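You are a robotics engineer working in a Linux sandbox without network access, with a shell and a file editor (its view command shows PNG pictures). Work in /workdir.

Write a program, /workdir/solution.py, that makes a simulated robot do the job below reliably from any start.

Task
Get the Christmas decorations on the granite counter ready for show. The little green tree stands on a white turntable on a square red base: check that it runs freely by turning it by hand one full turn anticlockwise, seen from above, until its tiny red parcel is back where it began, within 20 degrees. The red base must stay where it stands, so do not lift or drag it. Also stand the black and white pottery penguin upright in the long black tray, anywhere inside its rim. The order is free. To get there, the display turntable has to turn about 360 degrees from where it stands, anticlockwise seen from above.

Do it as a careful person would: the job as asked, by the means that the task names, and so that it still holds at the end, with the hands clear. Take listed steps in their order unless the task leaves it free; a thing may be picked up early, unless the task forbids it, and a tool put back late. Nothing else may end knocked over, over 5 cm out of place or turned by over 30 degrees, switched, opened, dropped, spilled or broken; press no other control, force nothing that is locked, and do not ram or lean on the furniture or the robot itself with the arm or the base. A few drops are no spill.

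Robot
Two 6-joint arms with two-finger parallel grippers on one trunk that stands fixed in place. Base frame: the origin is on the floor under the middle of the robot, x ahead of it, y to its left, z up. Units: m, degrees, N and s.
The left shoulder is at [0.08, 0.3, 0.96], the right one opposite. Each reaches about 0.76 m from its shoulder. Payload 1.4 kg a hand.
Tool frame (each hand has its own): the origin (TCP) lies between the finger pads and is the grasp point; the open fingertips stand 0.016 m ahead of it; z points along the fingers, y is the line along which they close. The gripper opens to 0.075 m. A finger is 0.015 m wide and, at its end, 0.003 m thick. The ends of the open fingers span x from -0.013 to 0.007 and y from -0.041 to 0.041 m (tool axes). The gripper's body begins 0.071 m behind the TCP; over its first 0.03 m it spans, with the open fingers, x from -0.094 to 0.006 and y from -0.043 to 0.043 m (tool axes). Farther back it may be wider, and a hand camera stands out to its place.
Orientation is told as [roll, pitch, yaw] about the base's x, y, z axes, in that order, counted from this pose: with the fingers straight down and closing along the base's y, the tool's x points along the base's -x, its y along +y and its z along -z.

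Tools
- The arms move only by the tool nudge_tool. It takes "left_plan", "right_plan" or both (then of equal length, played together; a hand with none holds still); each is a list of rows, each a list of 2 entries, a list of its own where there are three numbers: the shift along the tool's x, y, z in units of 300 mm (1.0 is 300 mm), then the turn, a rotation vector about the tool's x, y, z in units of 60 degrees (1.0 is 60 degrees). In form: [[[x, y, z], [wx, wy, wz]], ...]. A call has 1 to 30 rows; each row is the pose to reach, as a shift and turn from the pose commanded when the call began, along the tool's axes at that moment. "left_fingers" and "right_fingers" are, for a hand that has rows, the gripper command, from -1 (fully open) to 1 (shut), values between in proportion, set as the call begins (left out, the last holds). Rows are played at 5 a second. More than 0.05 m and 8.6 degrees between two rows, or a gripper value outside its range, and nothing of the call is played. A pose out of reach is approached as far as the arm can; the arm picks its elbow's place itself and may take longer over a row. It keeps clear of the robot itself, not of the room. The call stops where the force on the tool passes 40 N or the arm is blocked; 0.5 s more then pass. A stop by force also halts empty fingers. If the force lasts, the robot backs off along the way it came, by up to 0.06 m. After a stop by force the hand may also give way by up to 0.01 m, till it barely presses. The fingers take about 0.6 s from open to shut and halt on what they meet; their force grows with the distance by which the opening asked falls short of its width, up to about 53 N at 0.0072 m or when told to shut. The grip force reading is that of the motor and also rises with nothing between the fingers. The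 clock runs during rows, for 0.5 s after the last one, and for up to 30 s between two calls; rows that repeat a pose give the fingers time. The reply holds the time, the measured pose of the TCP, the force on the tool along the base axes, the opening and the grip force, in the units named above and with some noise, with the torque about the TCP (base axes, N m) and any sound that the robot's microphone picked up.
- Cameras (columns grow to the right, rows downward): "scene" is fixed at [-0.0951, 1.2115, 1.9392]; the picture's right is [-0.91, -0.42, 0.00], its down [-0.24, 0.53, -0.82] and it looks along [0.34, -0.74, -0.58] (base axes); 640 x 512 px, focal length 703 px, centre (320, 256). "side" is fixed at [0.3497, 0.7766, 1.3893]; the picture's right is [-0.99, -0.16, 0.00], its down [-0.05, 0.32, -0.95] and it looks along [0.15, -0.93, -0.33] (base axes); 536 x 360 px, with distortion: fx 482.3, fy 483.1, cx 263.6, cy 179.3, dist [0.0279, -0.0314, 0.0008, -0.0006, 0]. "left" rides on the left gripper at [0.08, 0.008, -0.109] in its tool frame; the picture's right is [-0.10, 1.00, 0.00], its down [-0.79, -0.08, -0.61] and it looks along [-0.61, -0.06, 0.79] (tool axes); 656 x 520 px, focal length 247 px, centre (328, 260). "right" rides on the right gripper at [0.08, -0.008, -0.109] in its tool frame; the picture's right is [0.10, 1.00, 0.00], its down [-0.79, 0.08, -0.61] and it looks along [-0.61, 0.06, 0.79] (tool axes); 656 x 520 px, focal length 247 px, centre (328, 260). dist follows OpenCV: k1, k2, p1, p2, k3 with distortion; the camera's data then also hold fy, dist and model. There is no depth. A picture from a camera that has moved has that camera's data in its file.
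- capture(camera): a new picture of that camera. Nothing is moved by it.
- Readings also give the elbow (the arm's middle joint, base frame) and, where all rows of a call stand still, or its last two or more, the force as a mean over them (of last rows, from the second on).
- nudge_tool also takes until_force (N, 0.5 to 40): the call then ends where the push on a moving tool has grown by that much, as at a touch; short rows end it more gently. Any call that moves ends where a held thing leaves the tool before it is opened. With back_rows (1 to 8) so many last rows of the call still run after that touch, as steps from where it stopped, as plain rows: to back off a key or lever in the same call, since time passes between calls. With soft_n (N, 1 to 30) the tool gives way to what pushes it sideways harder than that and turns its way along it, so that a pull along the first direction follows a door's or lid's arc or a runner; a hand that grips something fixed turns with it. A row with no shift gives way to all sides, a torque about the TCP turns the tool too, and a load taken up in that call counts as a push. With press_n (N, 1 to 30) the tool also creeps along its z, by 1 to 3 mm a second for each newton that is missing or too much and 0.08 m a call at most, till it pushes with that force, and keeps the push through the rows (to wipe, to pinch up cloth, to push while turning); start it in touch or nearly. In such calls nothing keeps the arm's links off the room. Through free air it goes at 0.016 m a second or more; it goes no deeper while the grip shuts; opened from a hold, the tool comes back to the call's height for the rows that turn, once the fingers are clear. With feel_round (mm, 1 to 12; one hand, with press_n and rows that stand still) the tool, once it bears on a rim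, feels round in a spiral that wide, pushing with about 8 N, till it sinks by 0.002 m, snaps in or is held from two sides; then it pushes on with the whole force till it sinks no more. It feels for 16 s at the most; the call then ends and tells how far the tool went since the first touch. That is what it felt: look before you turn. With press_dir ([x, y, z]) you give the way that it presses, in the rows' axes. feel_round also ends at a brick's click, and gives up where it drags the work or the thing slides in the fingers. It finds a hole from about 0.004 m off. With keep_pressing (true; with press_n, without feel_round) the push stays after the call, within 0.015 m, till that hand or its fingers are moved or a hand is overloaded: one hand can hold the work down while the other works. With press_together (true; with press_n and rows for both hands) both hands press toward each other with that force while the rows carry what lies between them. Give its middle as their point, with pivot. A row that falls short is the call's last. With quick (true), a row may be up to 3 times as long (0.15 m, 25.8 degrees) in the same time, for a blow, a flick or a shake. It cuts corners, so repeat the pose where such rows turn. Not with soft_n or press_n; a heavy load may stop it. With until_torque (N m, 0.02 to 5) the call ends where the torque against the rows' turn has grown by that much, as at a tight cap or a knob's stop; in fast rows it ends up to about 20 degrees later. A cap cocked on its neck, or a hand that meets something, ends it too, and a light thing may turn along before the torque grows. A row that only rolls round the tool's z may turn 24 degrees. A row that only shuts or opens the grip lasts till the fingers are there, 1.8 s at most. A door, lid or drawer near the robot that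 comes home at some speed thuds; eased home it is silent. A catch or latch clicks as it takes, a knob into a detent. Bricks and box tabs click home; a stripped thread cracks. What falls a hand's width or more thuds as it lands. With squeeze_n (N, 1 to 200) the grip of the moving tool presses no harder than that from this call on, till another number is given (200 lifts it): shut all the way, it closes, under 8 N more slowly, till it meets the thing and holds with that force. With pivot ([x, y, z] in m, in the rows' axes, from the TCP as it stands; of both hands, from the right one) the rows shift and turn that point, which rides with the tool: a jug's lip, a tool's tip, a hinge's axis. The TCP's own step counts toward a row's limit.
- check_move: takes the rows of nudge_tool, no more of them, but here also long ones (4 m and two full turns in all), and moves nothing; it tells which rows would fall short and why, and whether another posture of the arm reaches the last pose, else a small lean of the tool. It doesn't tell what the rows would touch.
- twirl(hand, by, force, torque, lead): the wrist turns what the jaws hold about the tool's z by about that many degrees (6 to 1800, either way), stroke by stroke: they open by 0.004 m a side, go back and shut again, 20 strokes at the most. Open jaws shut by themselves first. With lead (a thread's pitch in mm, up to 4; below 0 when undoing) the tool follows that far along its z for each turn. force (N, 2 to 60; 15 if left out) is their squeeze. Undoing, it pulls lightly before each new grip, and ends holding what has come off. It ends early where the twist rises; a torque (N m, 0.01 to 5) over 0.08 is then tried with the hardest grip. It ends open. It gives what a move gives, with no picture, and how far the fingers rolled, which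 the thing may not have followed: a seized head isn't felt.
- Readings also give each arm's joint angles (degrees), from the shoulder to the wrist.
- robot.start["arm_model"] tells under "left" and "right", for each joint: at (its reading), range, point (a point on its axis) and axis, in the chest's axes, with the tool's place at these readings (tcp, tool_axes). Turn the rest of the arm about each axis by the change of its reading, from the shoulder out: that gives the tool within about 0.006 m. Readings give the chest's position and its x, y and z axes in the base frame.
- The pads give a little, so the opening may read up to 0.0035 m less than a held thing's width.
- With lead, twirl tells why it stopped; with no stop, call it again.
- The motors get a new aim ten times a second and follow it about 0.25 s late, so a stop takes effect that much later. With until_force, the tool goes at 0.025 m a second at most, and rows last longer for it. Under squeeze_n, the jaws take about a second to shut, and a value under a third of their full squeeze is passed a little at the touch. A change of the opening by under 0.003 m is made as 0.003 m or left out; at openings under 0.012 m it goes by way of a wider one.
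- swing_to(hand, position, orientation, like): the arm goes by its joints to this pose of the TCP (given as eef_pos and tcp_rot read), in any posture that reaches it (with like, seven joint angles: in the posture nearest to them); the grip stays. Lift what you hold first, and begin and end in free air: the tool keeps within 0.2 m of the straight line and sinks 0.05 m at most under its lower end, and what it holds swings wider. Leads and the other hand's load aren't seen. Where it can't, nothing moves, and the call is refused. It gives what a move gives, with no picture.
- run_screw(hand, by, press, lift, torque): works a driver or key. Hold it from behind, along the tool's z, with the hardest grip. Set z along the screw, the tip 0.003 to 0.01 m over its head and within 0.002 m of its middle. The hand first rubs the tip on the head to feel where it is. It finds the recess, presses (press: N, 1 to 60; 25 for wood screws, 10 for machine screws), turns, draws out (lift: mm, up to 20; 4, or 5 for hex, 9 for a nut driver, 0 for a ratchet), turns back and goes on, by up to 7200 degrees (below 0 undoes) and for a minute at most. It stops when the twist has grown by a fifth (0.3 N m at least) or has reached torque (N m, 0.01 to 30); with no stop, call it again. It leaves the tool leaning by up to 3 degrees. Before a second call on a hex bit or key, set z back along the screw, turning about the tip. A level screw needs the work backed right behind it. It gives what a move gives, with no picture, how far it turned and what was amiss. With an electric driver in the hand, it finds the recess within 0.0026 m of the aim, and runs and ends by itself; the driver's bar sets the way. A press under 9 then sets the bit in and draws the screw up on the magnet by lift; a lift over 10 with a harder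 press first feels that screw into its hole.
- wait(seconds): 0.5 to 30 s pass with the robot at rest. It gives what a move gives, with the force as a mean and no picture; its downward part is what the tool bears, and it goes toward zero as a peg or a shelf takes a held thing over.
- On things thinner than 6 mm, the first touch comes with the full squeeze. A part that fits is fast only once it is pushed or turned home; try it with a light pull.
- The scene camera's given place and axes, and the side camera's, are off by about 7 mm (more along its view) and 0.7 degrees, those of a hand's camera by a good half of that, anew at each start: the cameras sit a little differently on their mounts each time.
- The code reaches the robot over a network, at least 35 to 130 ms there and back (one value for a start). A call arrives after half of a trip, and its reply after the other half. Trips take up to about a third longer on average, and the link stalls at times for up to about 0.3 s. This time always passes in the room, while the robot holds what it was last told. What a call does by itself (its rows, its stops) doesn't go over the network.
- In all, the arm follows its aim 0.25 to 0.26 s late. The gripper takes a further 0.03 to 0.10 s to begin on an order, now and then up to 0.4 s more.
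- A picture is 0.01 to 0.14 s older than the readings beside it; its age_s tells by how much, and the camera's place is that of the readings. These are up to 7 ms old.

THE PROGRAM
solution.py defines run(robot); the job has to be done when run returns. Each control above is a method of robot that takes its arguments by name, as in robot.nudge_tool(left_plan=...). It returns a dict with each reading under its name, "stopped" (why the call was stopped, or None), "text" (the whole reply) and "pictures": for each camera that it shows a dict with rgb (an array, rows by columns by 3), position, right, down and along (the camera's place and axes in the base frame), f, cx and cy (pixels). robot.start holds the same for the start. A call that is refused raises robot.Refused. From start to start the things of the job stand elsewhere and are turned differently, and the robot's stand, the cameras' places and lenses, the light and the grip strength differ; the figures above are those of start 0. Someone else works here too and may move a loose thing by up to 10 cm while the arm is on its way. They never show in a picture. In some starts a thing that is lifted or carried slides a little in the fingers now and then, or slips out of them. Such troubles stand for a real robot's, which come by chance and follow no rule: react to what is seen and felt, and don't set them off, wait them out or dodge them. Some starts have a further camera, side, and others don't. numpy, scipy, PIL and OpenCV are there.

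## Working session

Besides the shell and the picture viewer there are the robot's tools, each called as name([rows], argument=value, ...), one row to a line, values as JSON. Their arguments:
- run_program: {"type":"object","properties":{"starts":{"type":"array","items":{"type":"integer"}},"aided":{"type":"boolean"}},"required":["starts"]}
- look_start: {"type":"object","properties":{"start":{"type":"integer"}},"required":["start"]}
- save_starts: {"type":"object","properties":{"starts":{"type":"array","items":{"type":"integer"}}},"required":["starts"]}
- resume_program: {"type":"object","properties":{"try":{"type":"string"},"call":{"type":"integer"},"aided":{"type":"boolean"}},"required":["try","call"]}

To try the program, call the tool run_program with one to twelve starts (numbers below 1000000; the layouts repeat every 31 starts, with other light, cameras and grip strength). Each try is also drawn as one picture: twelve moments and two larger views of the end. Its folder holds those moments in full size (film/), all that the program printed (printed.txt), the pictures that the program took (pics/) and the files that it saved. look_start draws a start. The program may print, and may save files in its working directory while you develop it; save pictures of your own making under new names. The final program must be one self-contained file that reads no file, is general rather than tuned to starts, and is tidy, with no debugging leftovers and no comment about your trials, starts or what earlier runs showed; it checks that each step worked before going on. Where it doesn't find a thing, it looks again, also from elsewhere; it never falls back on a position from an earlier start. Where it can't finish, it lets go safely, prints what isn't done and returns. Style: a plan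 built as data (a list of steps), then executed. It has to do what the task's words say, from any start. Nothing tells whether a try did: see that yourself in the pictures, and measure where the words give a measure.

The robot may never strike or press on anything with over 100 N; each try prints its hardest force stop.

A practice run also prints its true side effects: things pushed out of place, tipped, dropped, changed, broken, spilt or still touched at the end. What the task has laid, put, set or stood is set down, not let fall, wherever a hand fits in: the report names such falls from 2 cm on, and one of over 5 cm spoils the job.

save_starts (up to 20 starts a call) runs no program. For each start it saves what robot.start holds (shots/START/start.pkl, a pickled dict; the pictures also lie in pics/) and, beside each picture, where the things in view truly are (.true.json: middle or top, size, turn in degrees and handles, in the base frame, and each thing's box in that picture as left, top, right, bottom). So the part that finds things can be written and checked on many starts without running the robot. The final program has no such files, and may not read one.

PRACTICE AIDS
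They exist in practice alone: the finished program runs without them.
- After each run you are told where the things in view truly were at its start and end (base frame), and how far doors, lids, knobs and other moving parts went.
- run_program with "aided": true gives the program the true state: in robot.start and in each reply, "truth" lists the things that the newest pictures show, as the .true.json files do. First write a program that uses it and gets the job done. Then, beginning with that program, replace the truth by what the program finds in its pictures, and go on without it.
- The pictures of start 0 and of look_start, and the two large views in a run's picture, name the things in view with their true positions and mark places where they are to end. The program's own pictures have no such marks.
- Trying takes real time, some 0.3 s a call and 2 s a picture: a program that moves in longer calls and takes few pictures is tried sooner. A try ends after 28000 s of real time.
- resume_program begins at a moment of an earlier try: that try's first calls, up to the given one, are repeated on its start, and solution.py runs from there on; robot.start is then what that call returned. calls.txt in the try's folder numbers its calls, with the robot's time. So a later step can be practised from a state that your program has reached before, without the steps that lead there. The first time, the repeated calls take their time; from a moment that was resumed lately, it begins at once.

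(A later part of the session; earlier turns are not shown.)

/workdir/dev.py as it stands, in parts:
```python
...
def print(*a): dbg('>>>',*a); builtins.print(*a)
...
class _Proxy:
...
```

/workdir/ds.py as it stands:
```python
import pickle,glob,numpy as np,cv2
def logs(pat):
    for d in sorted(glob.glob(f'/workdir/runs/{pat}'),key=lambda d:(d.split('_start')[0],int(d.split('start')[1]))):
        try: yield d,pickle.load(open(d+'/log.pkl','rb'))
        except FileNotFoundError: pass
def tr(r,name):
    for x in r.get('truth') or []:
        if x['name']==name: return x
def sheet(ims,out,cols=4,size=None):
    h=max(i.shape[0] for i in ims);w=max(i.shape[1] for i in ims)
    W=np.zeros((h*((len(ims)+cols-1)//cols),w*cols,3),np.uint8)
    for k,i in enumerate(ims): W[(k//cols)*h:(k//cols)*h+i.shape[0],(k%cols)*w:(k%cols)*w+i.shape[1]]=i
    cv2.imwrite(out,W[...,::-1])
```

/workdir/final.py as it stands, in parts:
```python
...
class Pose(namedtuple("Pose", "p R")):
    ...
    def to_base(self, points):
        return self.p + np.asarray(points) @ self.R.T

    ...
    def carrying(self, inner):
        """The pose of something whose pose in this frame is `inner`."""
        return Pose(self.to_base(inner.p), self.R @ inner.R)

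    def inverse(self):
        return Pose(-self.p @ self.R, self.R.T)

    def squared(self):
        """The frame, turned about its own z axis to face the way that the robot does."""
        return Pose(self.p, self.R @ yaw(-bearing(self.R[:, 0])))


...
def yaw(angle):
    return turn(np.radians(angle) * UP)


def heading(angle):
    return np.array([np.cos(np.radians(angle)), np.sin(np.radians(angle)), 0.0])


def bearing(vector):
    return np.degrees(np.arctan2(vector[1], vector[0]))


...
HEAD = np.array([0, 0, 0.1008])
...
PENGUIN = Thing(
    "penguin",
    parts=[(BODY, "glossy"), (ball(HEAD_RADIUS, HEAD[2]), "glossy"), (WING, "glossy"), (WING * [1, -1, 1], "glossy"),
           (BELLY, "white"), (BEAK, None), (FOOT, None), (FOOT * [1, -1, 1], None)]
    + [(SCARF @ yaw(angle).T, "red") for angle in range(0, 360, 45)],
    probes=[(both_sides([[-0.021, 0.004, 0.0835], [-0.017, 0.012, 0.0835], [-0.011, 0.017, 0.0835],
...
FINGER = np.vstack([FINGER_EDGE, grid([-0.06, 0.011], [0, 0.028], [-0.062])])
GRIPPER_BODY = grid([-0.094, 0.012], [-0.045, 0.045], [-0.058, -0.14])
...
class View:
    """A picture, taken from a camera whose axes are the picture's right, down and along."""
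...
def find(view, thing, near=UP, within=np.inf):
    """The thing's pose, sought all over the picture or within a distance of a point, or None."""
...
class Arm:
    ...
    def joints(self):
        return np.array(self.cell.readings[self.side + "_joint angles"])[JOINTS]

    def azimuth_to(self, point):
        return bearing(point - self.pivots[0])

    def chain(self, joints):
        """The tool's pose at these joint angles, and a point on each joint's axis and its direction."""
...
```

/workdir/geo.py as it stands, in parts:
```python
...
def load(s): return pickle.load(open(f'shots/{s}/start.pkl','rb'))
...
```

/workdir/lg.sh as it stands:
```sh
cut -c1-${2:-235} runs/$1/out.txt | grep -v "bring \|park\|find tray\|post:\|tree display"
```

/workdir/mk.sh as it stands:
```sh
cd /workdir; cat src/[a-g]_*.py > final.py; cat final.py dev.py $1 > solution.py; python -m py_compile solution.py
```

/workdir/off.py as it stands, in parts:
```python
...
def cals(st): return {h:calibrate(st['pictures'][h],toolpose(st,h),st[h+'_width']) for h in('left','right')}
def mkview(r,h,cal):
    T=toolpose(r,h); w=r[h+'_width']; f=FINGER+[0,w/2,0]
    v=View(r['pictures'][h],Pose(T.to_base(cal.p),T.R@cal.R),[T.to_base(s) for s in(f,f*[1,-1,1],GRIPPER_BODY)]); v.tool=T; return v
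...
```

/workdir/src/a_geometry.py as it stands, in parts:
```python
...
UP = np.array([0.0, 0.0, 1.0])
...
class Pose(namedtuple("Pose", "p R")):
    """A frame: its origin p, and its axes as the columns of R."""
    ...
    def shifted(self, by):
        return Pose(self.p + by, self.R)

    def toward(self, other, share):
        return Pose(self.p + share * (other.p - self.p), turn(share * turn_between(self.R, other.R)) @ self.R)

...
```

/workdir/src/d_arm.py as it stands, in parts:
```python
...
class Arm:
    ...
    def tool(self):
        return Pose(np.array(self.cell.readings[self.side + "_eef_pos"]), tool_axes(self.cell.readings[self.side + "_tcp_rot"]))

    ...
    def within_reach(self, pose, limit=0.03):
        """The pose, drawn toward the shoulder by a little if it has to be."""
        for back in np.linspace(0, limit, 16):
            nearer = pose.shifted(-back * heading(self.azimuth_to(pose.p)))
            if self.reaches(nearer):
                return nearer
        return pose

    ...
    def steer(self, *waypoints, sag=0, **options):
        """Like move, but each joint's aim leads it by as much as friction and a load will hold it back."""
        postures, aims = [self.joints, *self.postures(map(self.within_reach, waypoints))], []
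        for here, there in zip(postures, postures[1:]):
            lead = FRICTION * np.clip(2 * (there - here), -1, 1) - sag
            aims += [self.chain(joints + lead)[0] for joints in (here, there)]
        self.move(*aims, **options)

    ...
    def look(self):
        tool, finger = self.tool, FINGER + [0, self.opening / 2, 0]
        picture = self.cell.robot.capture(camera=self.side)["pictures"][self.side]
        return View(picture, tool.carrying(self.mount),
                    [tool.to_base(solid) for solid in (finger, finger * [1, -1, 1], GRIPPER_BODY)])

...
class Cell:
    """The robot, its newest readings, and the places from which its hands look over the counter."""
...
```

run_program(starts=[26,6,7,5], aided=true)

```text
start 26: the program ran to its end; ended at 88 s after 20 calls; force stops 0; side effects: none; picture: runs/020_start26/film.png
truly, at the start (base frame, m): display turntable middle [0.6, 0.331, 1.014], turned to 0.0 degrees (shut 0.0, open 360.0); pottery penguin middle [0.738, -0.011, 0.994], turned -157.0 degrees; black tray top [0.59, 0.008, 0.938], turned -89.0 degrees; turning tree display middle [0.6, 0.332, 0.959], turned -90.0 degrees; turning display switch middle [0.595, 0.395, 0.958], slid to 0.0 (shut 0.0, open 0.01); left stocking holder middle [0.295, -0.49, 0.893], turned -90.0 degrees; stocking loop middle [0.26, -0.491, 0.844], turned -91.0 degrees; long black tray middle [0.59, 0.008, 0.945], turned -89.0 degrees; tall cookie tin middle [0.65, 0.577, 1.048], turned -90.0 degrees; left christmas stocking middle [0.262, -0.488, 0.558], its own corners [[0.299, -0.392, 0.457], [0.246, -0.53, 0.342], [0.217, -0.602, 0.735], [0.262, -0.488, 0.821]], 20% lying open; near cupboard left door middle [0.543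, 0.448, 0.509], turned to 0.0 degrees (shut 0.0, open 88.0); near cupboard right door middle [0.543, -0.07, 0.509], turned to 0.0 degrees (shut 0.0, open 88.0)
truly, at the end (base frame, m): display turntable middle [0.6, 0.331, 1.014], turned to 0.0 degrees (shut 0.0, open 360.0); pottery penguin middle [0.827, 0.009, 0.994], turned -146.0 degrees; black tray top [0.59, 0.008, 0.938], turned -89.0 degrees; turning tree display middle [0.6, 0.332, 0.959], turned -90.0 degrees; turning display switch middle [0.595, 0.395, 0.958], slid to 0.0 (shut 0.0, open 0.01); left stocking holder middle [0.295, -0.49, 0.893], turned -90.0 degrees; stocking loop middle [0.26, -0.491, 0.844], turned -91.0 degrees; long black tray middle [0.59, 0.008, 0.945], turned -89.0 degrees; tall cookie tin middle [0.65, 0.577, 1.048], turned -90.0 degrees; near cupboard left door middle [0.543, 0.448, 0.509], turned to 0.0 degrees (shut 0.0, open 88.0)
truly, parts that move: display turntable turns from 0 (shut) to 360 (open) degrees: 0 at the start, 0 to 0 on the way, 0 at the end; turning display switch slides from 0 (shut) to 10 (open) mm: 0 at the start, 0 to 0 on the way, 0 at the end; near cupboard left door turns from 0 (shut) to 88 (open) degrees: 0 at the start, 0 to 0 on the way, 0 at the end; near cupboard right door turns from 0 (shut) to 88 (open) degrees: 0 at the start, 0 to 0 on the way, 0 at the end
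Approach: the penguin is no longer where it stood.
Survey: the penguin is out of reach.
Survey: the penguin is out of reach.
Not done: stand the penguin in the tray.

start 6: the program ran to its end; ended at 182 s after 41 calls; force stops 0; side effects: none; picture: runs/020_start6/film.png
truly, at the start (base frame, m): display turntable middle [0.55, 0.267, 1.014], turned to 0.0 degrees (shut 0.0, open 360.0); pottery penguin middle [0.678, 0.005, 0.994], turned -160.0 degrees; black tray top [0.55, -0.047, 0.938], turned -90.0 degrees; left stocking holder middle [0.245, -0.49, 0.893], turned -90.0 degrees; turning display switch middle [0.545, 0.331, 0.958], slid to 0.0 (shut 0.0, open 0.01); turning tree display middle [0.55, 0.268, 0.959], turned -90.0 degrees; stocking loop middle [0.21, -0.491, 0.844], turned -91.0 degrees; long black tray middle [0.55, -0.047, 0.945], turned -90.0 degrees; tall cookie tin middle [0.6, 0.512, 1.048], turned -90.0 degrees; left christmas stocking middle [0.212, -0.488, 0.558], its own corners [[0.249, -0.392, 0.457], [0.196, -0.53, 0.342], [0.167, -0.602, 0.735], [0.212, -0.488, 0.821]], 20% lying open
truly, at the end (base frame, m): display turntable middle [0.55, 0.267, 1.014], turned to 0.0 degrees (shut 0.0, open 360.0); pottery penguin middle [0.762, -0.008, 0.994], turned -141.0 degrees; black tray top [0.55, -0.047, 0.938], turned -90.0 degrees; turning tree display middle [0.55, 0.268, 0.959], turned -90.0 degrees; turning display switch middle [0.545, 0.331, 0.958], slid to 0.0 (shut 0.0, open 0.01); left stocking holder middle [0.245, -0.49, 0.893], turned -90.0 degrees; long black tray middle [0.55, -0.047, 0.945], turned -90.0 degrees; stocking loop middle [0.21, -0.491, 0.844], turned -91.0 degrees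; tall cookie tin middle [0.6, 0.512, 1.048], turned -90.0 degrees; cookie tin lid middle [0.6, 0.512, 1.155], turned -90.0 degrees
truly, parts that move: display turntable turns from 0 (shut) to 360 (open) degrees: 0 at the start, 0 to 0 on the way, 0 at the end; turning display switch slides from 0 (shut) to 10 (open) mm: 0 at the start, 0 to 0 on the way, 0 at the end
Approach: the penguin is no longer where it stood.
Approach: the penguin is no longer where it stood.
Approach: the penguin is no longer where it stood.
Not done: stand the penguin in the tray.

start 7: the program ran to its end; ended at 102 s after 31 calls; force stops 0; side effects: none; picture: runs/020_start7/film.png
truly, at the start (base frame, m): display turntable middle [0.6, 0.079, 1.014], turned to 0.0 degrees (shut 0.0, open 360.0); pottery penguin middle [0.727, -0.164, 0.994], turned -98.0 degrees; black tray top [0.6, -0.235, 0.938], turned -90.0 degrees; long black tray middle [0.6, -0.235, 0.945], turned -90.0 degrees; tall cookie tin middle [0.65, 0.325, 1.048], turned -90.0 degrees; turning tree display middle [0.6, 0.08, 0.959], turned -90.0 degrees; left stocking holder middle [0.295, -0.64, 0.893], turned -90.0 degrees; stocking loop middle [0.26, -0.641, 0.844], turned -91.0 degrees; cookie tin lid middle [0.65, 0.325, 1.155], turned -90.0 degrees; large pine cone middle [0.445, -0.685, 1.011], turned -90.0 degrees; near cupboard left door middle [0.543, 0.298, 0.509], turned to 0.0 degrees (shut 0.0, open 88.0); near cupboard right door middle [0.543, -0.22, 0.509], turned to 0.0 degrees (shut 0.0, open 88.0)
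truly, at the end (base frame, m): display turntable middle [0.6, 0.079, 1.014], turned to 0.0 degrees (shut 0.0, open 360.0); pottery penguin middle [0.6, -0.161, 0.998], turned -96.0 degrees; black tray top [0.6, -0.235, 0.938], turned -90.0 degrees; tall cookie tin middle [0.65, 0.325, 1.048], turned -90.0 degrees; long black tray middle [0.6, -0.235, 0.945], turned -90.0 degrees; turning tree display middle [0.6, 0.08, 0.959], turned -90.0 degrees; cookie tin lid middle [0.65, 0.325, 1.155], turned -90.0 degrees; near cupboard left door middle [0.543, 0.298, 0.509], turned to 0.0 degrees (shut 0.0, open 88.0); left stocking holder middle [0.295, -0.64, 0.893], turned -90.0 degrees
truly, parts that move: display turntable turns from 0 (shut) to 360 (open) degrees: 0 at the start, 0 to 0 on the way, 0 at the end; near cupboard left door turns from 0 (shut) to 88 (open) degrees: 0 at the start, 0 to 0 on the way, 0 at the end; near cupboard right door turns from 0 (shut) to 88 (open) degrees: 0 at the start, 0 to 0 on the way, 0 at the end
The penguin stands in the tray, 2 mm from its middle line.

start 5: the program ran to its end; ended at 113 s after 34 calls; force stops 0; side effects: none; picture: runs/020_start5/film.png
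truly, at the start (base frame, m): display turntable middle [0.55, 0.257, 1.014], turned to 0.0 degrees (shut 0.0, open 360.0); pottery penguin middle [0.683, -0.006, 0.994], turned -171.0 degrees; black tray top [0.55, -0.057, 0.938], turned -90.0 degrees; left stocking holder middle [0.245, -0.49, 0.893], turned -90.0 degrees; turning display switch middle [0.545, 0.321, 0.958], slid to 0.0 (shut 0.0, open 0.01); turning tree display middle [0.55, 0.258, 0.959], turned -90.0 degrees; stocking loop middle [0.21, -0.491, 0.844], turned -91.0 degrees; long black tray middle [0.55, -0.057, 0.945], turned -90.0 degrees; tall cookie tin middle [0.6, 0.503, 1.048], turned -90.0 degrees; left christmas stocking middle [0.212, -0.488, 0.558], its own corners [[0.249, -0.392, 0.457], [0.196, -0.53, 0.342], [0.167, -0.602, 0.735], [0.212, -0.488, 0.821]], 20% lying open; near cupboard left door middle [0.493, 0.448, 0.509], turned to 0.0 degrees (shut 0.0, open 88.0)
truly, at the end (base frame, m): display turntable middle [0.55, 0.257, 1.014], turned to 0.0 degrees (shut 0.0, open 360.0); pottery penguin middle [0.551, 0.051, 0.998], turned -173.0 degrees; black tray top [0.55, -0.057, 0.938], turned -90.0 degrees; turning tree display middle [0.55, 0.258, 0.959], turned -90.0 degrees; turning display switch middle [0.545, 0.321, 0.958], slid to 0.0 (shut 0.0, open 0.01); long black tray middle [0.55, -0.057, 0.945], turned -90.0 degrees; left stocking holder middle [0.245, -0.49, 0.893], turned -90.0 degrees; stocking loop middle [0.21, -0.491, 0.844], turned -91.0 degrees; tall cookie tin middle [0.6, 0.503, 1.048], turned -90.0 degrees; cookie tin lid middle [0.6, 0.503, 1.155], turned -90.0 degrees
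truly, parts that move: display turntable turns from 0 (shut) to 360 (open) degrees: 0 at the start, 0 to 0 on the way, 0 at the end; turning display switch slides from 0 (shut) to 10 (open) mm: 0 at the start, 0 to 0 on the way, 0 at the end; near cupboard left door turns from 0 (shut) to 88 (open) degrees: 0 at the start, 0 to 0 on the way, 0 at the end
The penguin stands in the tray, 0 mm from its middle line.
```

```bash
cd /workdir && for s in 26 6; do echo == $s; sh lg.sh 020_start$s 200; done; sh lg.sh 020_start7 150
```

```text
== 26
    find penguin: [ 0.7653 -0.0196  0.9599] tilt 1 q 0.98 l 0.67 yaw -151 head in tool [-235.8   72.1  346.3] | true [0.738, -0.011, 0.994] -157.0 0
    GRASP right az 18 dip 4 short 0.011 gaps [  1. 234.  -2.   8. 256.  -6.] sides (0.024, 0.0375) penguin [ 0.7676 -0.0196  0.9603] yaw 208 place [ 0.6089 -0.0712  0.9611] post [-0.005 -0.056  0.001]
    find penguin: [ 0.7589 -0.0163  0.9627] tilt 1 q 0.96 l 0.86 yaw -151 head in tool [-130.7  -19.7  302.8] | true [0.738, -0.011, 0.994] -157.0 0
    GRASP right az 12 dip 11 short 0.005 gaps [ 14. 239.  -1.   8. 259.  -6.] sides (0.024, 0.0375) penguin [ 0.7506 -0.0207  0.9694] yaw 206 place [ 0.6031 -0.0523  0.9626] post [-0.007 -0.053  0.002
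#6 t=31.8 approach r at [ 0.5193 -0.0586  1.1592] dip 32 az 13 lag [-1.   1.6 -1.5] [ 0.4  0.4 -0. ] F [2.2, 2.2, 2.8] w 0.0618 g 0.0 el 50.4 
#7 t=35.9 approach r at [ 0.6148 -0.0268  1.1297] dip 14 az 11 lag [-3.2  1.2  6.2] [ 0.7 -0.1  0.3] F [-0.3, 0.2, 2.8] w 0.0618 g 0.0 el 62.5 
    find penguin: [ 0.7428 -0.0139  0.9579] tilt 2 q 0.94 l 0.69 yaw -158 head in tool [ 38.7 -13.  137.7] | true [0.738, -0.011, 0.994] -157.0 0
#9 t=44.5 approach r at [ 0.6772 -0.008   1.0988] dip 7 az 12 lag [-3.4  0.2  5.3] [ 0.2 -0.  -0.1] F [-10.4, -4.8, -3.9] w 0.0618 g 0.1 el 54.2 
    follow penguin: NONE | true [0.827, 0.009, 0.994] -146.0 0
    find penguin: [0.8303 0.0073 0.9609] tilt 3 q 0.93 l 0.67 yaw -148 head in tool [ 18.4 -20.1 151. ] | true [0.827, 0.009, 0.994] -146.0 0
>>> Approach: the penguin is no longer where it stood.
#11 t=53.5 withdraw/let_go r at [ 0.6193 -0.0215  1.1523] dip 7 az 12 lag [ 3.8 -0.4 -8.6] [-0.8  0.8  0.1] F [6.2, 2.8, 3.0] w 0.0618 g 0.0 el 66.0 
    find penguin: [0.9179 0.0233 0.9535] tilt 1 q 0.87 l 0.22 yaw 8 head in tool [-343.9   78.9  461. ] | true [0.827, 0.009, 0.994] -146.0 0
>>> Survey: the penguin is out of reach.
    find penguin: [0.9607 0.0403 0.9454] tilt 2 q 0.76 l 0.22 yaw -50 head in tool [-377.3   86.4  493.9] | true [0.827, 0.009, 0.994] -146.0 0
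>>> Survey: the penguin is out of reach.
>>> Not done: stand the penguin in the tray.
== 6
    find penguin: [0.6957 0.0136 0.9003] tilt 2 q 0.89 l 0.78 yaw -157 head in tool [-146.   111.7  350.1] | true [0.678, 0.005, 0.994] -160.0 0
    GRASP left az -42 dip 22 short 0 gaps [ 35.  37.  21.   8. 105.  34.] sides (0.0375, 0.0375) penguin [ 0.6616 -0.0026  0.9156] yaw 188 place [0.5402 0.0611 0.9214] post [ 0.008 -0.07  -0.001]
    find penguin: [0.6826 0.0103 0.8985] tilt 6 q 0.91 l 0.51 yaw -156 head in tool [-117.6   47.1  312.8] | true [0.678, 0.005, 0.994] -160.0 0
    GRASP left az -30 dip 22 short 0 gaps [39. 56. 15.  8. 97. 37.] sides (0.029, 0.0375) penguin [0.6787 0.0103 0.9009] yaw 202 place [0.5508 0.0742 0.9158] post [ 0.001 -0.074 -0.002]
#8 t=42.3 approach l at [0.5955 0.0699 1.0558] dip 28 az -30 lag [-4.4 -0.4  0.3] [0.3 0.6 0.2] F [-5.4, 0.9, -1.7] w 0.0664 g 0.0 el 73.4 
    find penguin: [ 0.7661 -0.006   0.9104] tilt 3 q 0.89 l 0.47 yaw -143 head in tool [-50.5  19.8 189.7] | true [0.762, -0.008, 0.994] -141.0 0
>>> Approach: the penguin is no longer where it stood.
#10 t=50.6 withdraw/let_go l at [0.5445 0.0986 1.1153] dip 27 az -30 lag [ 2.7 -2.7 -1.3] [ 0.1 -0.2  0.1] F [3.9, -2.4, 0.8] w 0.0664 g 0.1 el 78.1 
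    find penguin: [0.9229 0.0639 0.8443] tilt 2 q 0.66 l 0.28 yaw -123 head in tool [-278.9  115.5  547.9] | true [0.762, -0.008, 0.994] -141.0 0
    GRASP left az -30 dip 3 short 0.022 gaps [  5.  36.  10.   8. 104.  17.] sides (0.029, 0.0375) penguin [ 0.762  -0.0098  0.9009] yaw 220 place [0.5455 0.0615 0.9218] post [-0.078 -0.059  0.004]
    find penguin: [ 0.7605 -0.0067  0.8984] tilt 3 q 0.86 l 0.61 yaw -139 head in tool [-169.7   53.2  362. ] | true [0.762, -0.008, 0.994] -141.0 0
    GRASP left az -24 dip 3 short 0.022 gaps [ 3. 64. 11.  8. 98. 20.] sides (0.024, 0.0375) penguin [ 0.7652 -0.0073  0.8958] yaw 221 place [0.5496 0.0731 0.917 ] post [-0.088 -0.056  0.005]
#19 t=91.3 approach l at [0.6639 0.0566 1.0726] dip 24 az -24 lag [-3.1 -0.8  2.7] [0.  0.5 0.2] F [-7.6, 2.0, -3.2] w 0.0613 g 0.0 el 44.4 
    find penguin: [ 0.7679 -0.0028  0.9138] tilt 3 q 0.84 l 0.46 yaw -143 head in tool [  1.8 -13.1 137.7] | true [0.762, -0.008, 0.994] -141.0 0
#21 t=98.9 approach l at [0.7149 0.0399 1.0532] dip 7 az -24 lag [-2.6 -1.7 10.4] [-0.1 -0.7  0.2] F [-5.0, 0.5, 0.3] w 0.0613 g 0.1 el 56.9 
    follow penguin: [ 0.7736 -0.0008  0.9152] tilt 3 q 0.69 l 0.42 yaw -143 head in tool [ 28.4 -15.7  78.9] | true [0.762, -0.008, 0.994] -141.0 0
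#23 t=103.6 approach l at [0.7514 0.0261 1.0465] dip 7 az -24 lag [-1.2 -1.6 -3.4] [ 0.   0.5 -0.1] F [4.2, -1.9, 0.6] w 0.0613 g 0.1 el 19.8 
    follow penguin: NONE | true [0.762, -0.008, 0.994] -141.0 0
    find penguin: [0.7729 0.0004 0.8944] tilt 5 q 0.72 l 0.35 yaw -143 head in tool [ 46.3 -17.8  43.7] | true [0.762, -0.008, 0.994] -141.0 0
>>> Approach: the penguin is no longer where it stood.
#25 t=113.8 withdraw/let_go l at [0.6949 0.0495 1.087 ] dip 9 az -24 lag [  0.   -2.4 -22.4] [0.9 2.5 0.3] F [-3.7, 1.5, -3.3] w 0.0613 g 0.0 el 57.4 
    find penguin: [0.9214 0.0618 0.8474] tilt 1 q 0.62 l 0.30 yaw -124 head in tool [-282.9  115.6  540.8] | true [0.762, -0.008, 0.994] -141.0 0
    GRASP left az -24 dip 3 short 0.022 gaps [  4.  67.   9.   8. 104.  19.] sides (0.029, 0.0375) penguin [ 0.7656 -0.0093  0.9009] yaw 221 place [0.5465 0.0607 0.9213] post [-0.083 -0.06   0.005]
    find penguin: [ 0.7587 -0.0063  0.8984] tilt 3 q 0.86 l 0.49 yaw -141 head in tool [-166.8   54.1  361.5] | true [0.762, -0.008, 0.994] -141.0 0
    GRASP left az -30 dip 3 short 0.022 gaps [ 3. 40.  9.  8. 97. 20.] sides (0.029, 0.0375) penguin [ 0.7654 -0.0068  0.895 ] yaw 221 place [0.5502 0.0735 0.9159] post [-0.086 -0.057  0.004]
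#34 t=155.2 approach l at [0.6685 0.0607 1.0717] dip 24 az -30 lag [-3.2 -2.2  2.7] [0.1 0.1 0.3] F [3.0, -1.7, 1.2] w 0.0664 g 0.0 el 41.4 
    find penguin: [ 0.7679 -0.0037  0.9151] tilt 3 q 0.82 l 0.44 yaw -143 head in tool [  0.9  -6.5 135.3] | true [0.762, -0.008, 0.994] -141.0 0
#36 t=164.0 approach l at [0.7151 0.0389 1.049 ] dip 7 az -30 lag [-2.7 -1.2  5.6] [0.2 0.  0.1] F [-4.6, 0.7, 1.4] w 0.0664 g 0.0 el 55.6 
    follow penguin: [ 0.7745 -0.0023  0.9161] tilt 2 q 0.80 l 0.41 yaw -143 head in tool [22.9 -7.1 79.3] | true [0.762, -0.008, 0.994] -141.0 0
#38 t=168.7 approach l at [0.7502 0.0237 1.0462] dip 6 az -30 lag [ 0.3  1.2 -4.1] [ 0.   0.5 -0. ] F [6.4, -1.5, -1.8] w 0.0664 g 0.0 el 19.1 
    follow penguin: NONE | true [0.762, -0.008, 0.994] -141.0 0
    find penguin: [ 0.7722 -0.0042  0.8878] tilt 4 q 0.69 l 0.15 yaw 85 head in tool [ 52.9 -14.3  45.7] | true [0.762, -0.008, 0.994] -141.0 0
>>> Approach: the penguin is no longer where it stood.
#40 t=176.0 withdraw/let_go l at [0.6976 0.052  1.0999] dip 7 az -30 lag [ 1.1 -3.5 -9.2] [0.2 0.9 0.1] F [7.2, -2.9, 2.1] w 0.0664 g 0.1 el 56.0 
>>> Not done: stand the penguin in the tray.
    find penguin: [ 0.7494 -0.1585  0.9312] tilt 1 q 0.98 l 0.82 yaw -98 head in tool [-180.2  -66.4  333.3] | true [0.727, -0.164, 0.994] -98.0 0
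    GRASP right az -24 dip 13 short 0.004 gaps [ 18.  62.   6.   8. 100.  18.] sides (0.0375, 0.0375) penguin [ 0.7358 -0.1589  0.9354] yaw 262 place 
    find penguin: [ 0.7442 -0.1598  0.9332] tilt 1 q 0.91 l 0.79 yaw -98 head in tool [-122.6   -9.   302.3] | true [0.727, -0.164, 0.994] -98.0 0
    GRASP right az 0 dip 19 short 0 gaps [ 30. 123.   3.   8. 138.  10.] sides (0.024, 0.0375) penguin [ 0.7386 -0.1601  0.9357] yaw 261 place [ 0.606
#6 t=33.5 approach r at [ 0.6262 -0.1447  1.0844] dip 21 az 0 lag [-1.2 -1.8  2.4] [ 0.3 -0.   0.1] F [-1.9, -1.5, -0.9] w 0.061 g 0.1 el 75.7 
    find penguin: [ 0.7378 -0.1581  0.9377] tilt 2 q 0.97 l 0.56 yaw -98 head in tool [  3.6 -17.6 119.1] | true [0.727, -0.164, 0.994] -98.0 0
#8 t=41.3 approach r at [ 0.6838 -0.1411  1.0727] dip 21 az 1 lag [-1.5  1.9  5.6] [ 0.3 -0.8 -0. ] F [-7.1, -0.9, -3.4] w 0.061 g 0.1 el 54.5 
    follow penguin: [ 0.7359 -0.1618  0.9372] tilt 2 q 0.96 l 0.71 yaw -99 head in tool [ 13.4 -25.6  59.7] | true [0.727, -0.164, 0.994] -98.0 0
#10 t=45.8 approach r at [ 0.7224 -0.149   1.0735] dip 21 az 1 lag [-1.   0.6  6.8] [ 0.3 -0.8 -0.1] F [-4.0, -0.7, -1.1] w 0.061 g 0.1 el 19.9 
    follow penguin: [ 0.7363 -0.1617  0.9377] tilt 2 q 0.92 l 0.64 yaw -99 head in tool [ 27.4 -17.6  24.5] | true [0.727, -0.164, 0.994] -98.0 0
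#12 t=50.5 reach_head r at [ 0.7331 -0.1572  1.0345] dip 22 az 1 lag [ 0.7  1.3 -7.8] [-0.2  0.9  0. ] F [7.8, 1.2, 2.1] w 0.061 g 0.0 el 35.5 
    follow penguin: [ 0.7351 -0.1627  0.9397] tilt 2 q 0.87 l 0.23 yaw -99 head in tool [-5.6 -8.7 -2.7] | true [0.727, -0.164, 0.994] -98.0 0
#14 t=53.5 grip r at [ 0.7317 -0.1604  1.0358] dip 22 az 0 lag [-0.7 -1.9 -6.5] [-0.5  0.9 -0.5] F [-1.5, -0.6, 0.1] w 0.0406 g 31.0 el 36.4 
    follow penguin: NONE | true [0.727, -0.161, 0.995] -97.0 1
#16 t=57.5 lift/bring_foot r at [ 0.7273 -0.1587  1.0687] dip 21 az 1 lag [ -3.5  -3.1 -19.2] [-1.1  3.1 -0.3] F [-3.6, -0.7, -1.5] w 0.0406 g 31.5 el
    follow penguin: [ 0.7292 -0.161   0.9727] tilt 2 q 0.30 l 0.14 yaw -97 head in tool [-4.1 -1.3 -2.7] | true [0.722, -0.16, 1.027] -97.0 1
#18 t=64.5 carry/bring_foot r at [ 0.695  -0.1588  1.0647] dip 22 az 1 lag [ -1.2  -2.1 -35.4] [-1.8  5.1  0.2] F [8.7, 2.5, 1.3] w 0.0406 g 30.9 el 5
#19 t=71.1 carry/bring_foot r at [ 0.6031 -0.1594  1.0695] dip 22 az 1 lag [ -2.2  -2.  -28.7] [-2.   4.7  0.3] F [5.1, 1.5, -0.1] w 0.0406 g 31.4 el 
    follow penguin: [ 0.6048 -0.1569  0.9736] tilt 2 q 0.75 l 0.12 yaw -97 head in tool [-4.2  0.4 -2.7] | true [0.597, -0.161, 1.029] -97.0 1
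#21 t=75.0 set_down r at [ 0.6029 -0.1627  1.0408] dip 21 az 1 lag [ -5.7   0.5 -16.1] [-1.3  3.3 -0. ] F [1.2, 0.9, -1.5] w 0.0406 g 31.6 el 93.3 
#22 t=76.8 set_down/lower r at [ 0.6035 -0.1631  1.0386] dip 21 az 1 lag [ -5.1   0.1 -13.3] [-1.   2.8  0. ] F [2.0, 0.9, 0.0] w 0.0406 g 31.1 el 94.
#23 t=78.6 set_down/lower r at [ 0.6049 -0.163   1.0383] dip 20 az 1 lag [-3.7  0.2 -8.6] [-0.8  2.   0. ] F [1.0, 0.9, 1.5] w 0.0406 g 30.9 el 94.9 
#24 t=80.4 set_down/lower r at [ 0.6057 -0.1628  1.0378] dip 19 az 1 lag [-2.9  0.4 -4.1] [-0.7  1.4  0. ] F [2.0, 0.4, 2.1] w 0.0403 g 30.9 el 95.6 
#25 t=82.2 set_down/lower r at [ 0.6058 -0.1623  1.0376] dip 19 az 1 lag [ 0.1  0.5 -0.2] [ 0.  -0.2 -0. ] F [1.0, -1.2, 0.1] w 0.0403 g 30.8 el 95.8 
    follow penguin: NONE | true [0.6, -0.161, 0.999] -96.0 0
#27 t=84.4 let_go r at [ 0.6058 -0.1621  1.0376] dip 19 az 1 lag [ 0.1  0.7 -0.2] [ 0.  -0.2 -0. ] F [-0.4, 0.2, -0.8] w 0.0614 g 0.0 el 95.7 
#28 t=88.3 let_go r at [ 0.5453 -0.1619  1.093 ] dip 19 az 1 lag [ 4.5  1.4 -0.8] [-0.1 -0.5  0.2] F [4.0, 0.9, 1.2] w 0.0614 g 0.0 el 99.9 
    find penguin: [ 0.6111 -0.1549  0.9351] tilt 2 q 0.79 l 0.71 yaw -97 head in tool [-85.2 -31.1 240.9] | true [0.6, -0.161, 0.998] -96.0 0
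>>> The penguin stands in the tray, 2 mm from its middle line.
```

```bash
cd /workdir && cat > solution.py <<'E'
import pickle
def run(robot):
    L=[]; r=robot.start
    for k in range(14):
        c=robot.capture(camera='left'); L.append((c.get('t'),r,c['pictures']['left']))
    for k in range(2):
        r=robot.wait(seconds=.5); c=robot.capture(camera='left'); L.append((c.get('t'),r,c['pictures']['left']))
    pickle.dump(L,open('L.pkl','wb'))
E
cat > c8.py <<'E'
from off import *
import pickle
st=pickle.load(open(sys.argv[2]+'/start.pkl','rb')); cal=cals(st)['left']
L=pickle.load(open(sys.argv[1]+'/L.pkl','rb'))
g=lambda pic:cv2.cvtColor(np.asarray(pic['rgb'])[...,:3],cv2.COLOR_RGB2GRAY)
ref=g(L[-1][2]); pts=cv2.goodFeaturesToTrack(cv2.GaussianBlur(ref,(0,0),1.5),60,.02,15,mask=(np.arange(520)[:,None]<210)*np.ones((1,656),np.uint8))
for t,r,pic in L:
    r=dict(r,pictures={'left':pic}); v=mkview(r,'left',cal); p=find(v,PENGUIN)
    q,ok,_=cv2.calcOpticalFlowPyrLK(ref,g(pic),pts,None,winSize=(31,31),maxLevel=4)
    print(t,pic['age_s'],np.array(pic['position']),np.array(pic['along']),'flow',np.median((q-pts)[ok[:,0]>0,0],0).round(1),'find',p and p.p,p and np.degrees(np.arccos(p.R[2,2])).round(1))
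E
```

```text
(no output)
```

resume_program(try="020_start6", call=38)

```text
start 6: the program ran to its end; ended at 173 s after 18 calls; force stops 0; side effects: none; picture: runs/021_start6/film.png
truly, at the start (base frame, m): display turntable middle [0.55, 0.267, 1.014], turned to 0.0 degrees (shut 0.0, open 360.0); pottery penguin middle [0.678, 0.005, 0.994], turned -160.0 degrees; black tray top [0.55, -0.047, 0.938], turned -90.0 degrees; left stocking holder middle [0.245, -0.49, 0.893], turned -90.0 degrees; turning display switch middle [0.545, 0.331, 0.958], slid to 0.0 (shut 0.0, open 0.01); turning tree display middle [0.55, 0.268, 0.959], turned -90.0 degrees; stocking loop middle [0.21, -0.491, 0.844], turned -91.0 degrees; long black tray middle [0.55, -0.047, 0.945], turned -90.0 degrees; tall cookie tin middle [0.6, 0.512, 1.048], turned -90.0 degrees; left christmas stocking middle [0.212, -0.488, 0.558], its own corners [[0.249, -0.392, 0.457], [0.196, -0.53, 0.342], [0.167, -0.602, 0.735], [0.212, -0.488, 0.821]], 20% lying open
truly, at the end (base frame, m): display turntable middle [0.55, 0.267, 1.014], turned to 0.0 degrees (shut 0.0, open 360.0); pottery penguin middle [0.762, -0.008, 0.994], turned -141.0 degrees; black tray top [0.55, -0.047, 0.938], turned -90.0 degrees; long black tray middle [0.55, -0.047, 0.945], turned -90.0 degrees; left stocking holder middle [0.245, -0.49, 0.893], turned -90.0 degrees; turning tree display middle [0.55, 0.268, 0.959], turned -90.0 degrees; ceramic cottage middle [0.75, 0.197, 1.354], turned -90.0 degrees; stocking loop middle [0.21, -0.491, 0.844], turned -91.0 degrees; turning display switch middle [0.545, 0.331, 0.958], slid to 0.0 (shut 0.0, open 0.01); candle snuffer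 middle [0.85, 0.382, 0.956], turned -90.0 degrees
truly, parts that move: display turntable turns from 0 (shut) to 360 (open) degrees: 0 at the start, 0 to 0 on the way, 0 at the end; turning display switch slides from 0 (shut) to 10 (open) mm: 0 at the start, 0 to 0 on the way, 0 at the end
```

```bash
cd /workdir && python c8.py runs/021_start6 runs/020_start6
```

```text
None 0.111 [0.6532 0.0901 0.9798] [ 0.7063 -0.4818  0.5187] flow [-17.6 -79.2] find [ 0.7682 -0.0013  0.8878] 5.3
None 0.128 [0.6536 0.0898 0.982 ] [ 0.7038 -0.4804  0.5233] flow [-11.  -58.7] find [ 0.7753 -0.0063  0.8937] 2.5
None 0.138 [0.6535 0.0898 0.9817] [ 0.7042 -0.4806  0.5225] flow [ -9.2 -51.2] find [ 0.7722 -0.0031  0.8961] 4.4
None 0.135 [0.6535 0.0899 0.9815] [ 0.7044 -0.4807  0.5222] flow [ -6.7 -35.5] find [ 0.7751 -0.0042  0.9032] 3.7
None 0.122 [0.6535 0.0898 0.9815] [ 0.7044 -0.4807  0.5222] flow [ -4.2 -21.4] find [ 0.7761 -0.0045  0.9101] 3.6
None 0.143 [0.6531 0.09   0.979 ] [ 0.7073 -0.4821  0.5171] flow [ -2.3 -12.4] find [ 0.7792 -0.0061  0.9155] 2.6
None 0.13 [0.653  0.09   0.9786] [ 0.7078 -0.4823  0.5162] flow [-0.7 -1.6] find [ 0.7804 -0.0066  0.9217] 2.5
None 0.137 [0.653  0.09   0.9786] [ 0.7078 -0.4823  0.5162] flow [-0.3 -0.3] find [ 0.7807 -0.0067  0.9224] 2.4
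None 0.134 [0.653  0.09   0.9786] [ 0.7078 -0.4824  0.5162] flow [-0.3 -0.3] find [ 0.7807 -0.0068  0.9224] 2.4
None 0.111 [0.653  0.09   0.9786] [ 0.7078 -0.4824  0.5162] flow [-0.3 -0.2] find [ 0.7807 -0.0068  0.9225] 2.4
None 0.131 [0.653  0.09   0.9786] [ 0.7078 -0.4824  0.5161] flow [-0.3 -0.2] find [ 0.7807 -0.0067  0.9225] 2.4
None 0.141 [0.653  0.09   0.9786] [ 0.7079 -0.4824  0.5161] flow [-0.3 -0.3] find [ 0.7806 -0.0067  0.9225] 2.5
None 0.118 [0.653  0.09   0.9786] [ 0.7079 -0.4824  0.5161] flow [-0.3 -0.2] find [ 0.7807 -0.0067  0.9225] 2.4
None 0.116 [0.653  0.09   0.9786] [ 0.7079 -0.4824  0.5161] flow [-0.3 -0.2] find [ 0.7807 -0.0067  0.9225] 2.5
None 0.129 [0.6529 0.09   0.9786] [ 0.7079 -0.4825  0.516 ] flow [-0.1 -0. ] find [ 0.7806 -0.007   0.9211] 2.5
None 0.142 [0.6529 0.0899 0.9785] [ 0.708  -0.4825  0.5158] flow [0. 0.] find [ 0.7805 -0.0069  0.9211] 2.6
```

```bash
cd /workdir && cat > x6.py <<'E'

def run(robot):
    st=pickle.load(open('/workdir/runs/020_start6/start.pkl','rb'))
    class R: pass
    r=R(); r.start=st; cell=Cell(r); cell.robot=_Proxy(robot); cell.readings=robot.start
    cell.readings=cell.robot.wait(seconds=1)
    arm=cell.left; arm.aim=arm.tool; A=arm.tool
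    B=Pose(np.array([0.748,0.0237,1.052]),A.R); B=arm.within_reach(B)
    def rep(tag):
        out=[]
        for k in range(2):
            v=arm.look(); out.append((v,arm.tool.p,arm.joints))
            if k==0: cell.readings=cell.robot.wait(seconds=1.5)
        P=[find(v,PENGUIN) for v,_,_ in out]
        builtins.print(tag,'read',out[0][1],out[0][2],'then',(1000*(out[1][1]-out[0][1])).round(1),'penguin',*[p and p.p for p in P])
    for s in (.25,.5,.7,.85,1): arm.steer(A.toward(B,s),pace=0.015); rep(f'step {s}')
    arm.steer(A,pace=0.015); rep('back .015')
    arm.steer(B,pace=0.015); rep('out .015')
    arm.steer(A,pace=0.005); rep('back .005')
    arm.steer(B,pace=0.005); rep('out .005')
    arm.steer(B.shifted(-.015*UP),pace=0.008); rep('down')
    arm.steer(B,pace=0.008); rep('up')
E
sh mk.sh x6.py
```

```text
(no output)
```

resume_program(try="020_start6", call=37)

```text
start 6: the program ran to its end; ended at 313 s after 47 calls; force stops 0; side effects: none; picture: runs/022_start6/film.png
truly, at the start (base frame, m): display turntable middle [0.55, 0.267, 1.014], turned to 0.0 degrees (shut 0.0, open 360.0); pottery penguin middle [0.678, 0.005, 0.994], turned -160.0 degrees; black tray top [0.55, -0.047, 0.938], turned -90.0 degrees; left stocking holder middle [0.245, -0.49, 0.893], turned -90.0 degrees; turning display switch middle [0.545, 0.331, 0.958], slid to 0.0 (shut 0.0, open 0.01); turning tree display middle [0.55, 0.268, 0.959], turned -90.0 degrees; stocking loop middle [0.21, -0.491, 0.844], turned -91.0 degrees; long black tray middle [0.55, -0.047, 0.945], turned -90.0 degrees; tall cookie tin middle [0.6, 0.512, 1.048], turned -90.0 degrees; left christmas stocking middle [0.212, -0.488, 0.558], its own corners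 [[0.249, -0.392, 0.457], [0.196, -0.53, 0.342], [0.167, -0.602, 0.735], [0.212, -0.488, 0.821]], 20% lying open
truly, at the end (base frame, m): display turntable middle [0.55, 0.267, 1.014], turned to 0.0 degrees (shut 0.0, open 360.0); pottery penguin middle [0.762, -0.008, 0.994], turned -141.0 degrees; black tray top [0.528, -0.049, 0.938], turned -84.0 degrees; long black tray middle [0.528, -0.049, 0.945], turned -84.0 degrees; left stocking holder middle [0.245, -0.49, 0.893], turned -90.0 degrees; turning tree display middle [0.55, 0.268, 0.959], turned -90.0 degrees; stocking loop middle [0.21, -0.491, 0.844], turned -91.0 degrees; ceramic cottage middle [0.75, 0.197, 1.354], turned -90.0 degrees; turning display switch middle [0.545, 0.331, 0.958], slid to 0.0 (shut 0.0, open 0.01); candle snuffer middle [0.85, 0.382, 0.956], turned -90.0 degrees
truly, parts that move: display turntable turns from 0 (shut) to 360 (open) degrees: 0 at the start, 0 to 0 on the way, 0 at the end; turning display switch slides from 0 (shut) to 10 (open) mm: 0 at the start, 0 to 0 on the way, 0 at the end
step 0.25 read [0.7246 0.0349 1.0439] [19.3 53.5 50.3 -6.9 79.1 -0.9] then [0.1 0.1 0. ] penguin [ 0.7742 -0.0028  0.9167] [ 0.7743 -0.0027  0.9167]
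step 0.5 read [0.7329 0.0316 1.0442] [19.3 57.1 43.6 -3.7 79.1 -0.9] then [0. 0. 0.] penguin [ 0.7743 -0.0031  0.9175] [ 0.7743 -0.003   0.9175]
step 0.7 read [0.7394 0.029  1.0449] [19.3 60.5 36.9 -0.4 79.1 -0.9] then [ 0.   0.  -0.1] penguin [ 0.775  -0.0035  0.918 ] [ 0.7751 -0.0037  0.9181]
step 0.85 read [0.7443 0.027  1.0452] [19.3 64.1 29.9  3.1 79.1 -0.9] then [0. 0. 0.] penguin [ 0.7766 -0.0042  0.9192] [ 0.7766 -0.0042  0.9193]
step 1 read [0.7493 0.0246 1.0338] [19.4 70.3 19.   8.9 79.1 -0.9] then [-0.3  0.1 -3.3] penguin [ 0.7784 -0.0056  0.9158] [ 0.7804 -0.0066  0.9215]
back .015 read [0.7153 0.04   1.0278] [ 19.1  50.8  57.8 -10.2  79.   -1. ] then [ 0.5 -0.1  2. ] penguin [ 0.7749 -0.0029  0.9177] [ 0.775  -0.0029  0.9174]
out .015 read [0.7486 0.0253 1.0498] [19.4 70.6 16.1 10.  79.1 -0.8] then [  1.2  -0.7 -25.1] penguin None [ 0.7795 -0.0072  0.9217]
back .005 read [0.7175 0.0392 1.0377] [19.1 51.  55.8 -9.2 79.  -0.8] then [-0.1  0.2  0.1] penguin [ 0.7743 -0.0026  0.9172] [ 0.7739 -0.0023  0.917 ]
out .005 read [0.7483 0.0249 1.037 ] [19.4 70.1 18.8  9.5 79.1 -0.8] then [ 0.  -0.1 -0.2] penguin [ 0.7797 -0.007   0.921 ] [ 0.7801 -0.0071  0.921 ]
down read [0.746  0.0258 1.034 ] [19.4 64.  32.8  0.2 79.1 -0.8] then [0.1 0.  4.7] penguin [ 0.7801 -0.0068  0.9274] [ 0.7768 -0.0051  0.9192]
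up read [0.7495 0.0246 1.0348] [19.4 70.  19.8  8.2 79.1 -0.8] then [ 0.  -0.1 -1.1] penguin [ 0.7802 -0.0061  0.9205] [ 0.7807 -0.0063  0.9212]
```

```bash
cd /workdir && cat > c9.py <<'E'
import pickle, numpy as np, sys,glob,os
exec(open('final.py').read())
np.set_printoptions(precision=1,suppress=True,linewidth=200)
class R: pass
first=True
for d in sys.argv[1:]:
    r=R(); r.start=pickle.load(open(d+'/start.pkl','rb')); cell=Cell(r)
    if first:
        a=cell.left; first=False
        print('wrist distance by elbow',[(e,round(1000*np.linalg.norm((lambda p:p[3]-p[1])(a.chain(np.array([0,60,e,0,90,0.]))[1])[[0,2]]),1)) for e in (2,8,12,14,16,20,24,27,30,35,40)])
    print(d)
    for step,side,rd,n in pickle.load(open(d+'/log.pkl','rb')):
        T={t['name']:t for t in rd.get('truth') or []}
        if step not in('approach','reach_head') or 'pottery penguin' not in T: continue
        arm=getattr(cell,side); cell.readings=rd
        if arm.joints[2]<24: continue
        pic=rd['pictures'][side]; tool=arm.tool; finger=FINGER+[0,arm.opening/2,0]
        v=View(pic,tool.carrying(arm.mount),[tool.to_base(s) for s in (finger,finger*[1,-1,1],GRIPPER_BODY)])
        p=find(v,PENGUIN)
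        if p is None: continue
        P=T['pottery penguin']; true=Pose(np.r_[P['centre'][:2],.934],p.squared().R.T@p.R); true=Pose(true.p,yaw(bearing(p.R[:,0])))
        Tt=true.carrying(p.inverse().carrying(tool)); u=heading(arm.azimuth_to(tool.p))
        m=arm.chain(arm.joints)[0]
        print(' ',side,n,'el',arm.joints[2],'range %.0f'%(1000*np.linalg.norm(p.to_base(HEAD)-v.camera.p)),'true-read radial %.1f z %.1f dip %.1f'%(1000*(Tt.p-tool.p)@u,1000*(Tt.p-tool.p)[2],np.degrees(np.arcsin(tool.R[2,2])-np.arcsin(Tt.R[2,2]))),'model-read',1000*(m.p-tool.p))
E
python c9.py runs/020_start6 runs/018_start6 runs/020_start5 runs/020_start7 runs/018_start25 runs/018_start29 runs/018_start13 runs/018_start10
```

```text
wrist distance by elbow [(2, np.float64(513.4)), (8, np.float64(515.5)), (12, np.float64(516.1)), (14, np.float64(516.2)), (16, np.float64(516.1)), (20, np.float64(515.4)), (24, np.float64(514.1)), (27, np.float64(512.7)), (30, np.float64(511.0)), (35, np.float64(507.3)), (40, np.float64(502.7))]
runs/020_start6
  left 9 el 73.4 range 334 true-read radial -11.1 z 15.3 dip -2.5 model-read [ 0.  -0.6  0.2]
  left 20 el 44.4 range 266 true-read radial -12.3 z 13.1 dip -3.2 model-read [0.1 0.4 0.6]
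  left 22 el 56.9 range 203 true-read radial -14.5 z 14.9 dip -2.7 model-read [-0.1  0.3  0.1]
  left 35 el 41.4 range 264 true-read radial -11.4 z 13.0 dip -2.8 model-read [ 0.2 -0.2 -0.3]
  left 37 el 55.6 range 204 true-read radial -14.2 z 14.9 dip -2.2 model-read [-0.2  0.3  0.8]
runs/018_start6
  left 9 el 73.7 range 258 true-read radial -14.7 z 12.6 dip -3.8 model-read [0.  0.7 0. ]
  left 11 el 56.2 range 184 true-read radial -13.3 z 13.2 dip -3.6 model-read [-0.2 -0.1  0.1]
  right 22 el 53.1 range 246 true-read radial -10.1 z 11.0 dip -2.3 model-read [-0.2  0.4  0.6]
  right 24 el 51.5 range 176 true-read radial -10.2 z 10.1 dip -1.8 model-read [-0.1 -0.1  0.3]
  left 37 el 76.6 range 258 true-read radial -15.7 z 12.6 dip -4.5 model-read [ 0.   0.1 -0.6]
  left 39 el 58.7 range 185 true-read radial -14.2 z 13.1 dip -3.9 model-read [ 0.   0.3 -0.1]
runs/020_start5
  left 9 el 71.2 range 257 true-read radial -10.5 z 3.5 dip -2.0 model-read [ 0.4  0.4 -0.1]
  left 11 el 59.1 range 179 true-read radial -8.1 z 4.0 dip -1.7 model-read [ 0.1  0.2 -0.7]
  left 15 el 39.4 range 146 true-read radial -6.1 z 3.1 dip -2.0 model-read [-0.2 -0.4 -0.1]
runs/020_start7
  right 7 el 75.7 range 240 true-read radial -8.6 z -2.5 dip 0.9 model-read [-0.2 -0.2 -1.1]
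  right 9 el 54.5 range 182 true-read radial -6.7 z -3.5 dip 0.6 model-read [-0.1 -0.1 -0.6]
  right 13 el 35.5 range 136 true-read radial -5.2 z -6.0 dip 1.4 model-read [-0.3  0.2 -0.3]
runs/018_start25
  right 7 el 77.3 range 246 true-read radial -5.5 z -0.5 dip -0.8 model-read [-0.2 -0.   0.5]
  right 9 el 57.7 range 181 true-read radial -4.6 z 1.0 dip 0.7 model-read [ 0.   0.  -0.4]
  right 13 el 38.9 range 137 true-read radial -0.3 z -1.1 dip 2.1 model-read [ 0.  -0.2  0.2]
runs/018_start29
  right 7 el 86.1 range 242 true-read radial -10.8 z 13.1 dip -3.2 model-read [ 0.1 -0.3 -0.4]
  right 9 el 71.4 range 172 true-read radial -10.6 z 12.7 dip -3.6 model-read [-0.6  0.1 -0.3]
  right 11 el 46.0 range 122 true-read radial -9.4 z 12.9 dip -4.6 model-read [-0.1 -0.5  0.2]
  right 13 el 58.9 range 132 true-read radial -8.6 z 11.3 dip -3.2 model-read [-0.1  0.1  0.7]
  right 15 el 55.3 range 127 true-read radial -8.9 z 11.9 dip -3.6 model-read [-0.2 -0.4 -0.4]
runs/018_start13
  left 9 el 62.9 range 241 true-read radial -6.3 z 2.8 dip -0.3 model-read [-0.1  0.8 -0.6]
  left 11 el 56.1 range 242 true-read radial -6.8 z 1.1 dip -1.2 model-read [-0.4 -0.1 -0.2]
  left 22 el 57.3 range 247 true-read radial -7.0 z 3.5 dip -0.4 model-read [-0.1  0.  -0.2]
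  left 24 el 56.4 range 175 true-read radial -5.3 z 3.0 dip -0.1 model-read [-0.1  0.1  0.1]
  left 26 el 25.0 range 125 true-read radial 7.8 z 3.2 dip -0.5 model-read [-0.2  0.1  0.2]
  left 28 el 32.4 range 141 true-read radial -5.6 z 1.2 dip -0.6 model-read [0.  0.9 0.4]
  left 30 el 27.6 range 138 true-read radial -5.7 z 2.2 dip -0.9 model-read [-0.3 -0.2  0.2]
runs/018_start10
  left 9 el 71.8 range 236 true-read radial -0.5 z -14.0 dip 1.3 model-read [ 0.1  0.2 -0.8]
  left 11 el 57.9 range 182 true-read radial 1.4 z -13.9 dip 1.7 model-read [ 0.1 -0.3  0.1]
  left 24 el 69.3 range 238 true-read radial -1.9 z -13.5 dip 0.7 model-read [ 0.1 -0.   0.3]
  left 26 el 62.8 range 182 true-read radial 0.3 z -11.9 dip 2.9 model-read [0.1 0.2 0. ]
  left 28 el 29.0 range 138 true-read radial -0.9 z -23.4 dip 2.9 model-read [-0.1 -0.3 -0. ]
  left 30 el 37.3 range 133 true-read radial 1.9 z -13.8 dip 3.0 model-read [ 0.4  0.8 -0.2]
  left 32 el 45.8 range 142 true-read radial 3.0 z -13.9 dip 3.9 model-read [-0.1  0.  -0.2]
```

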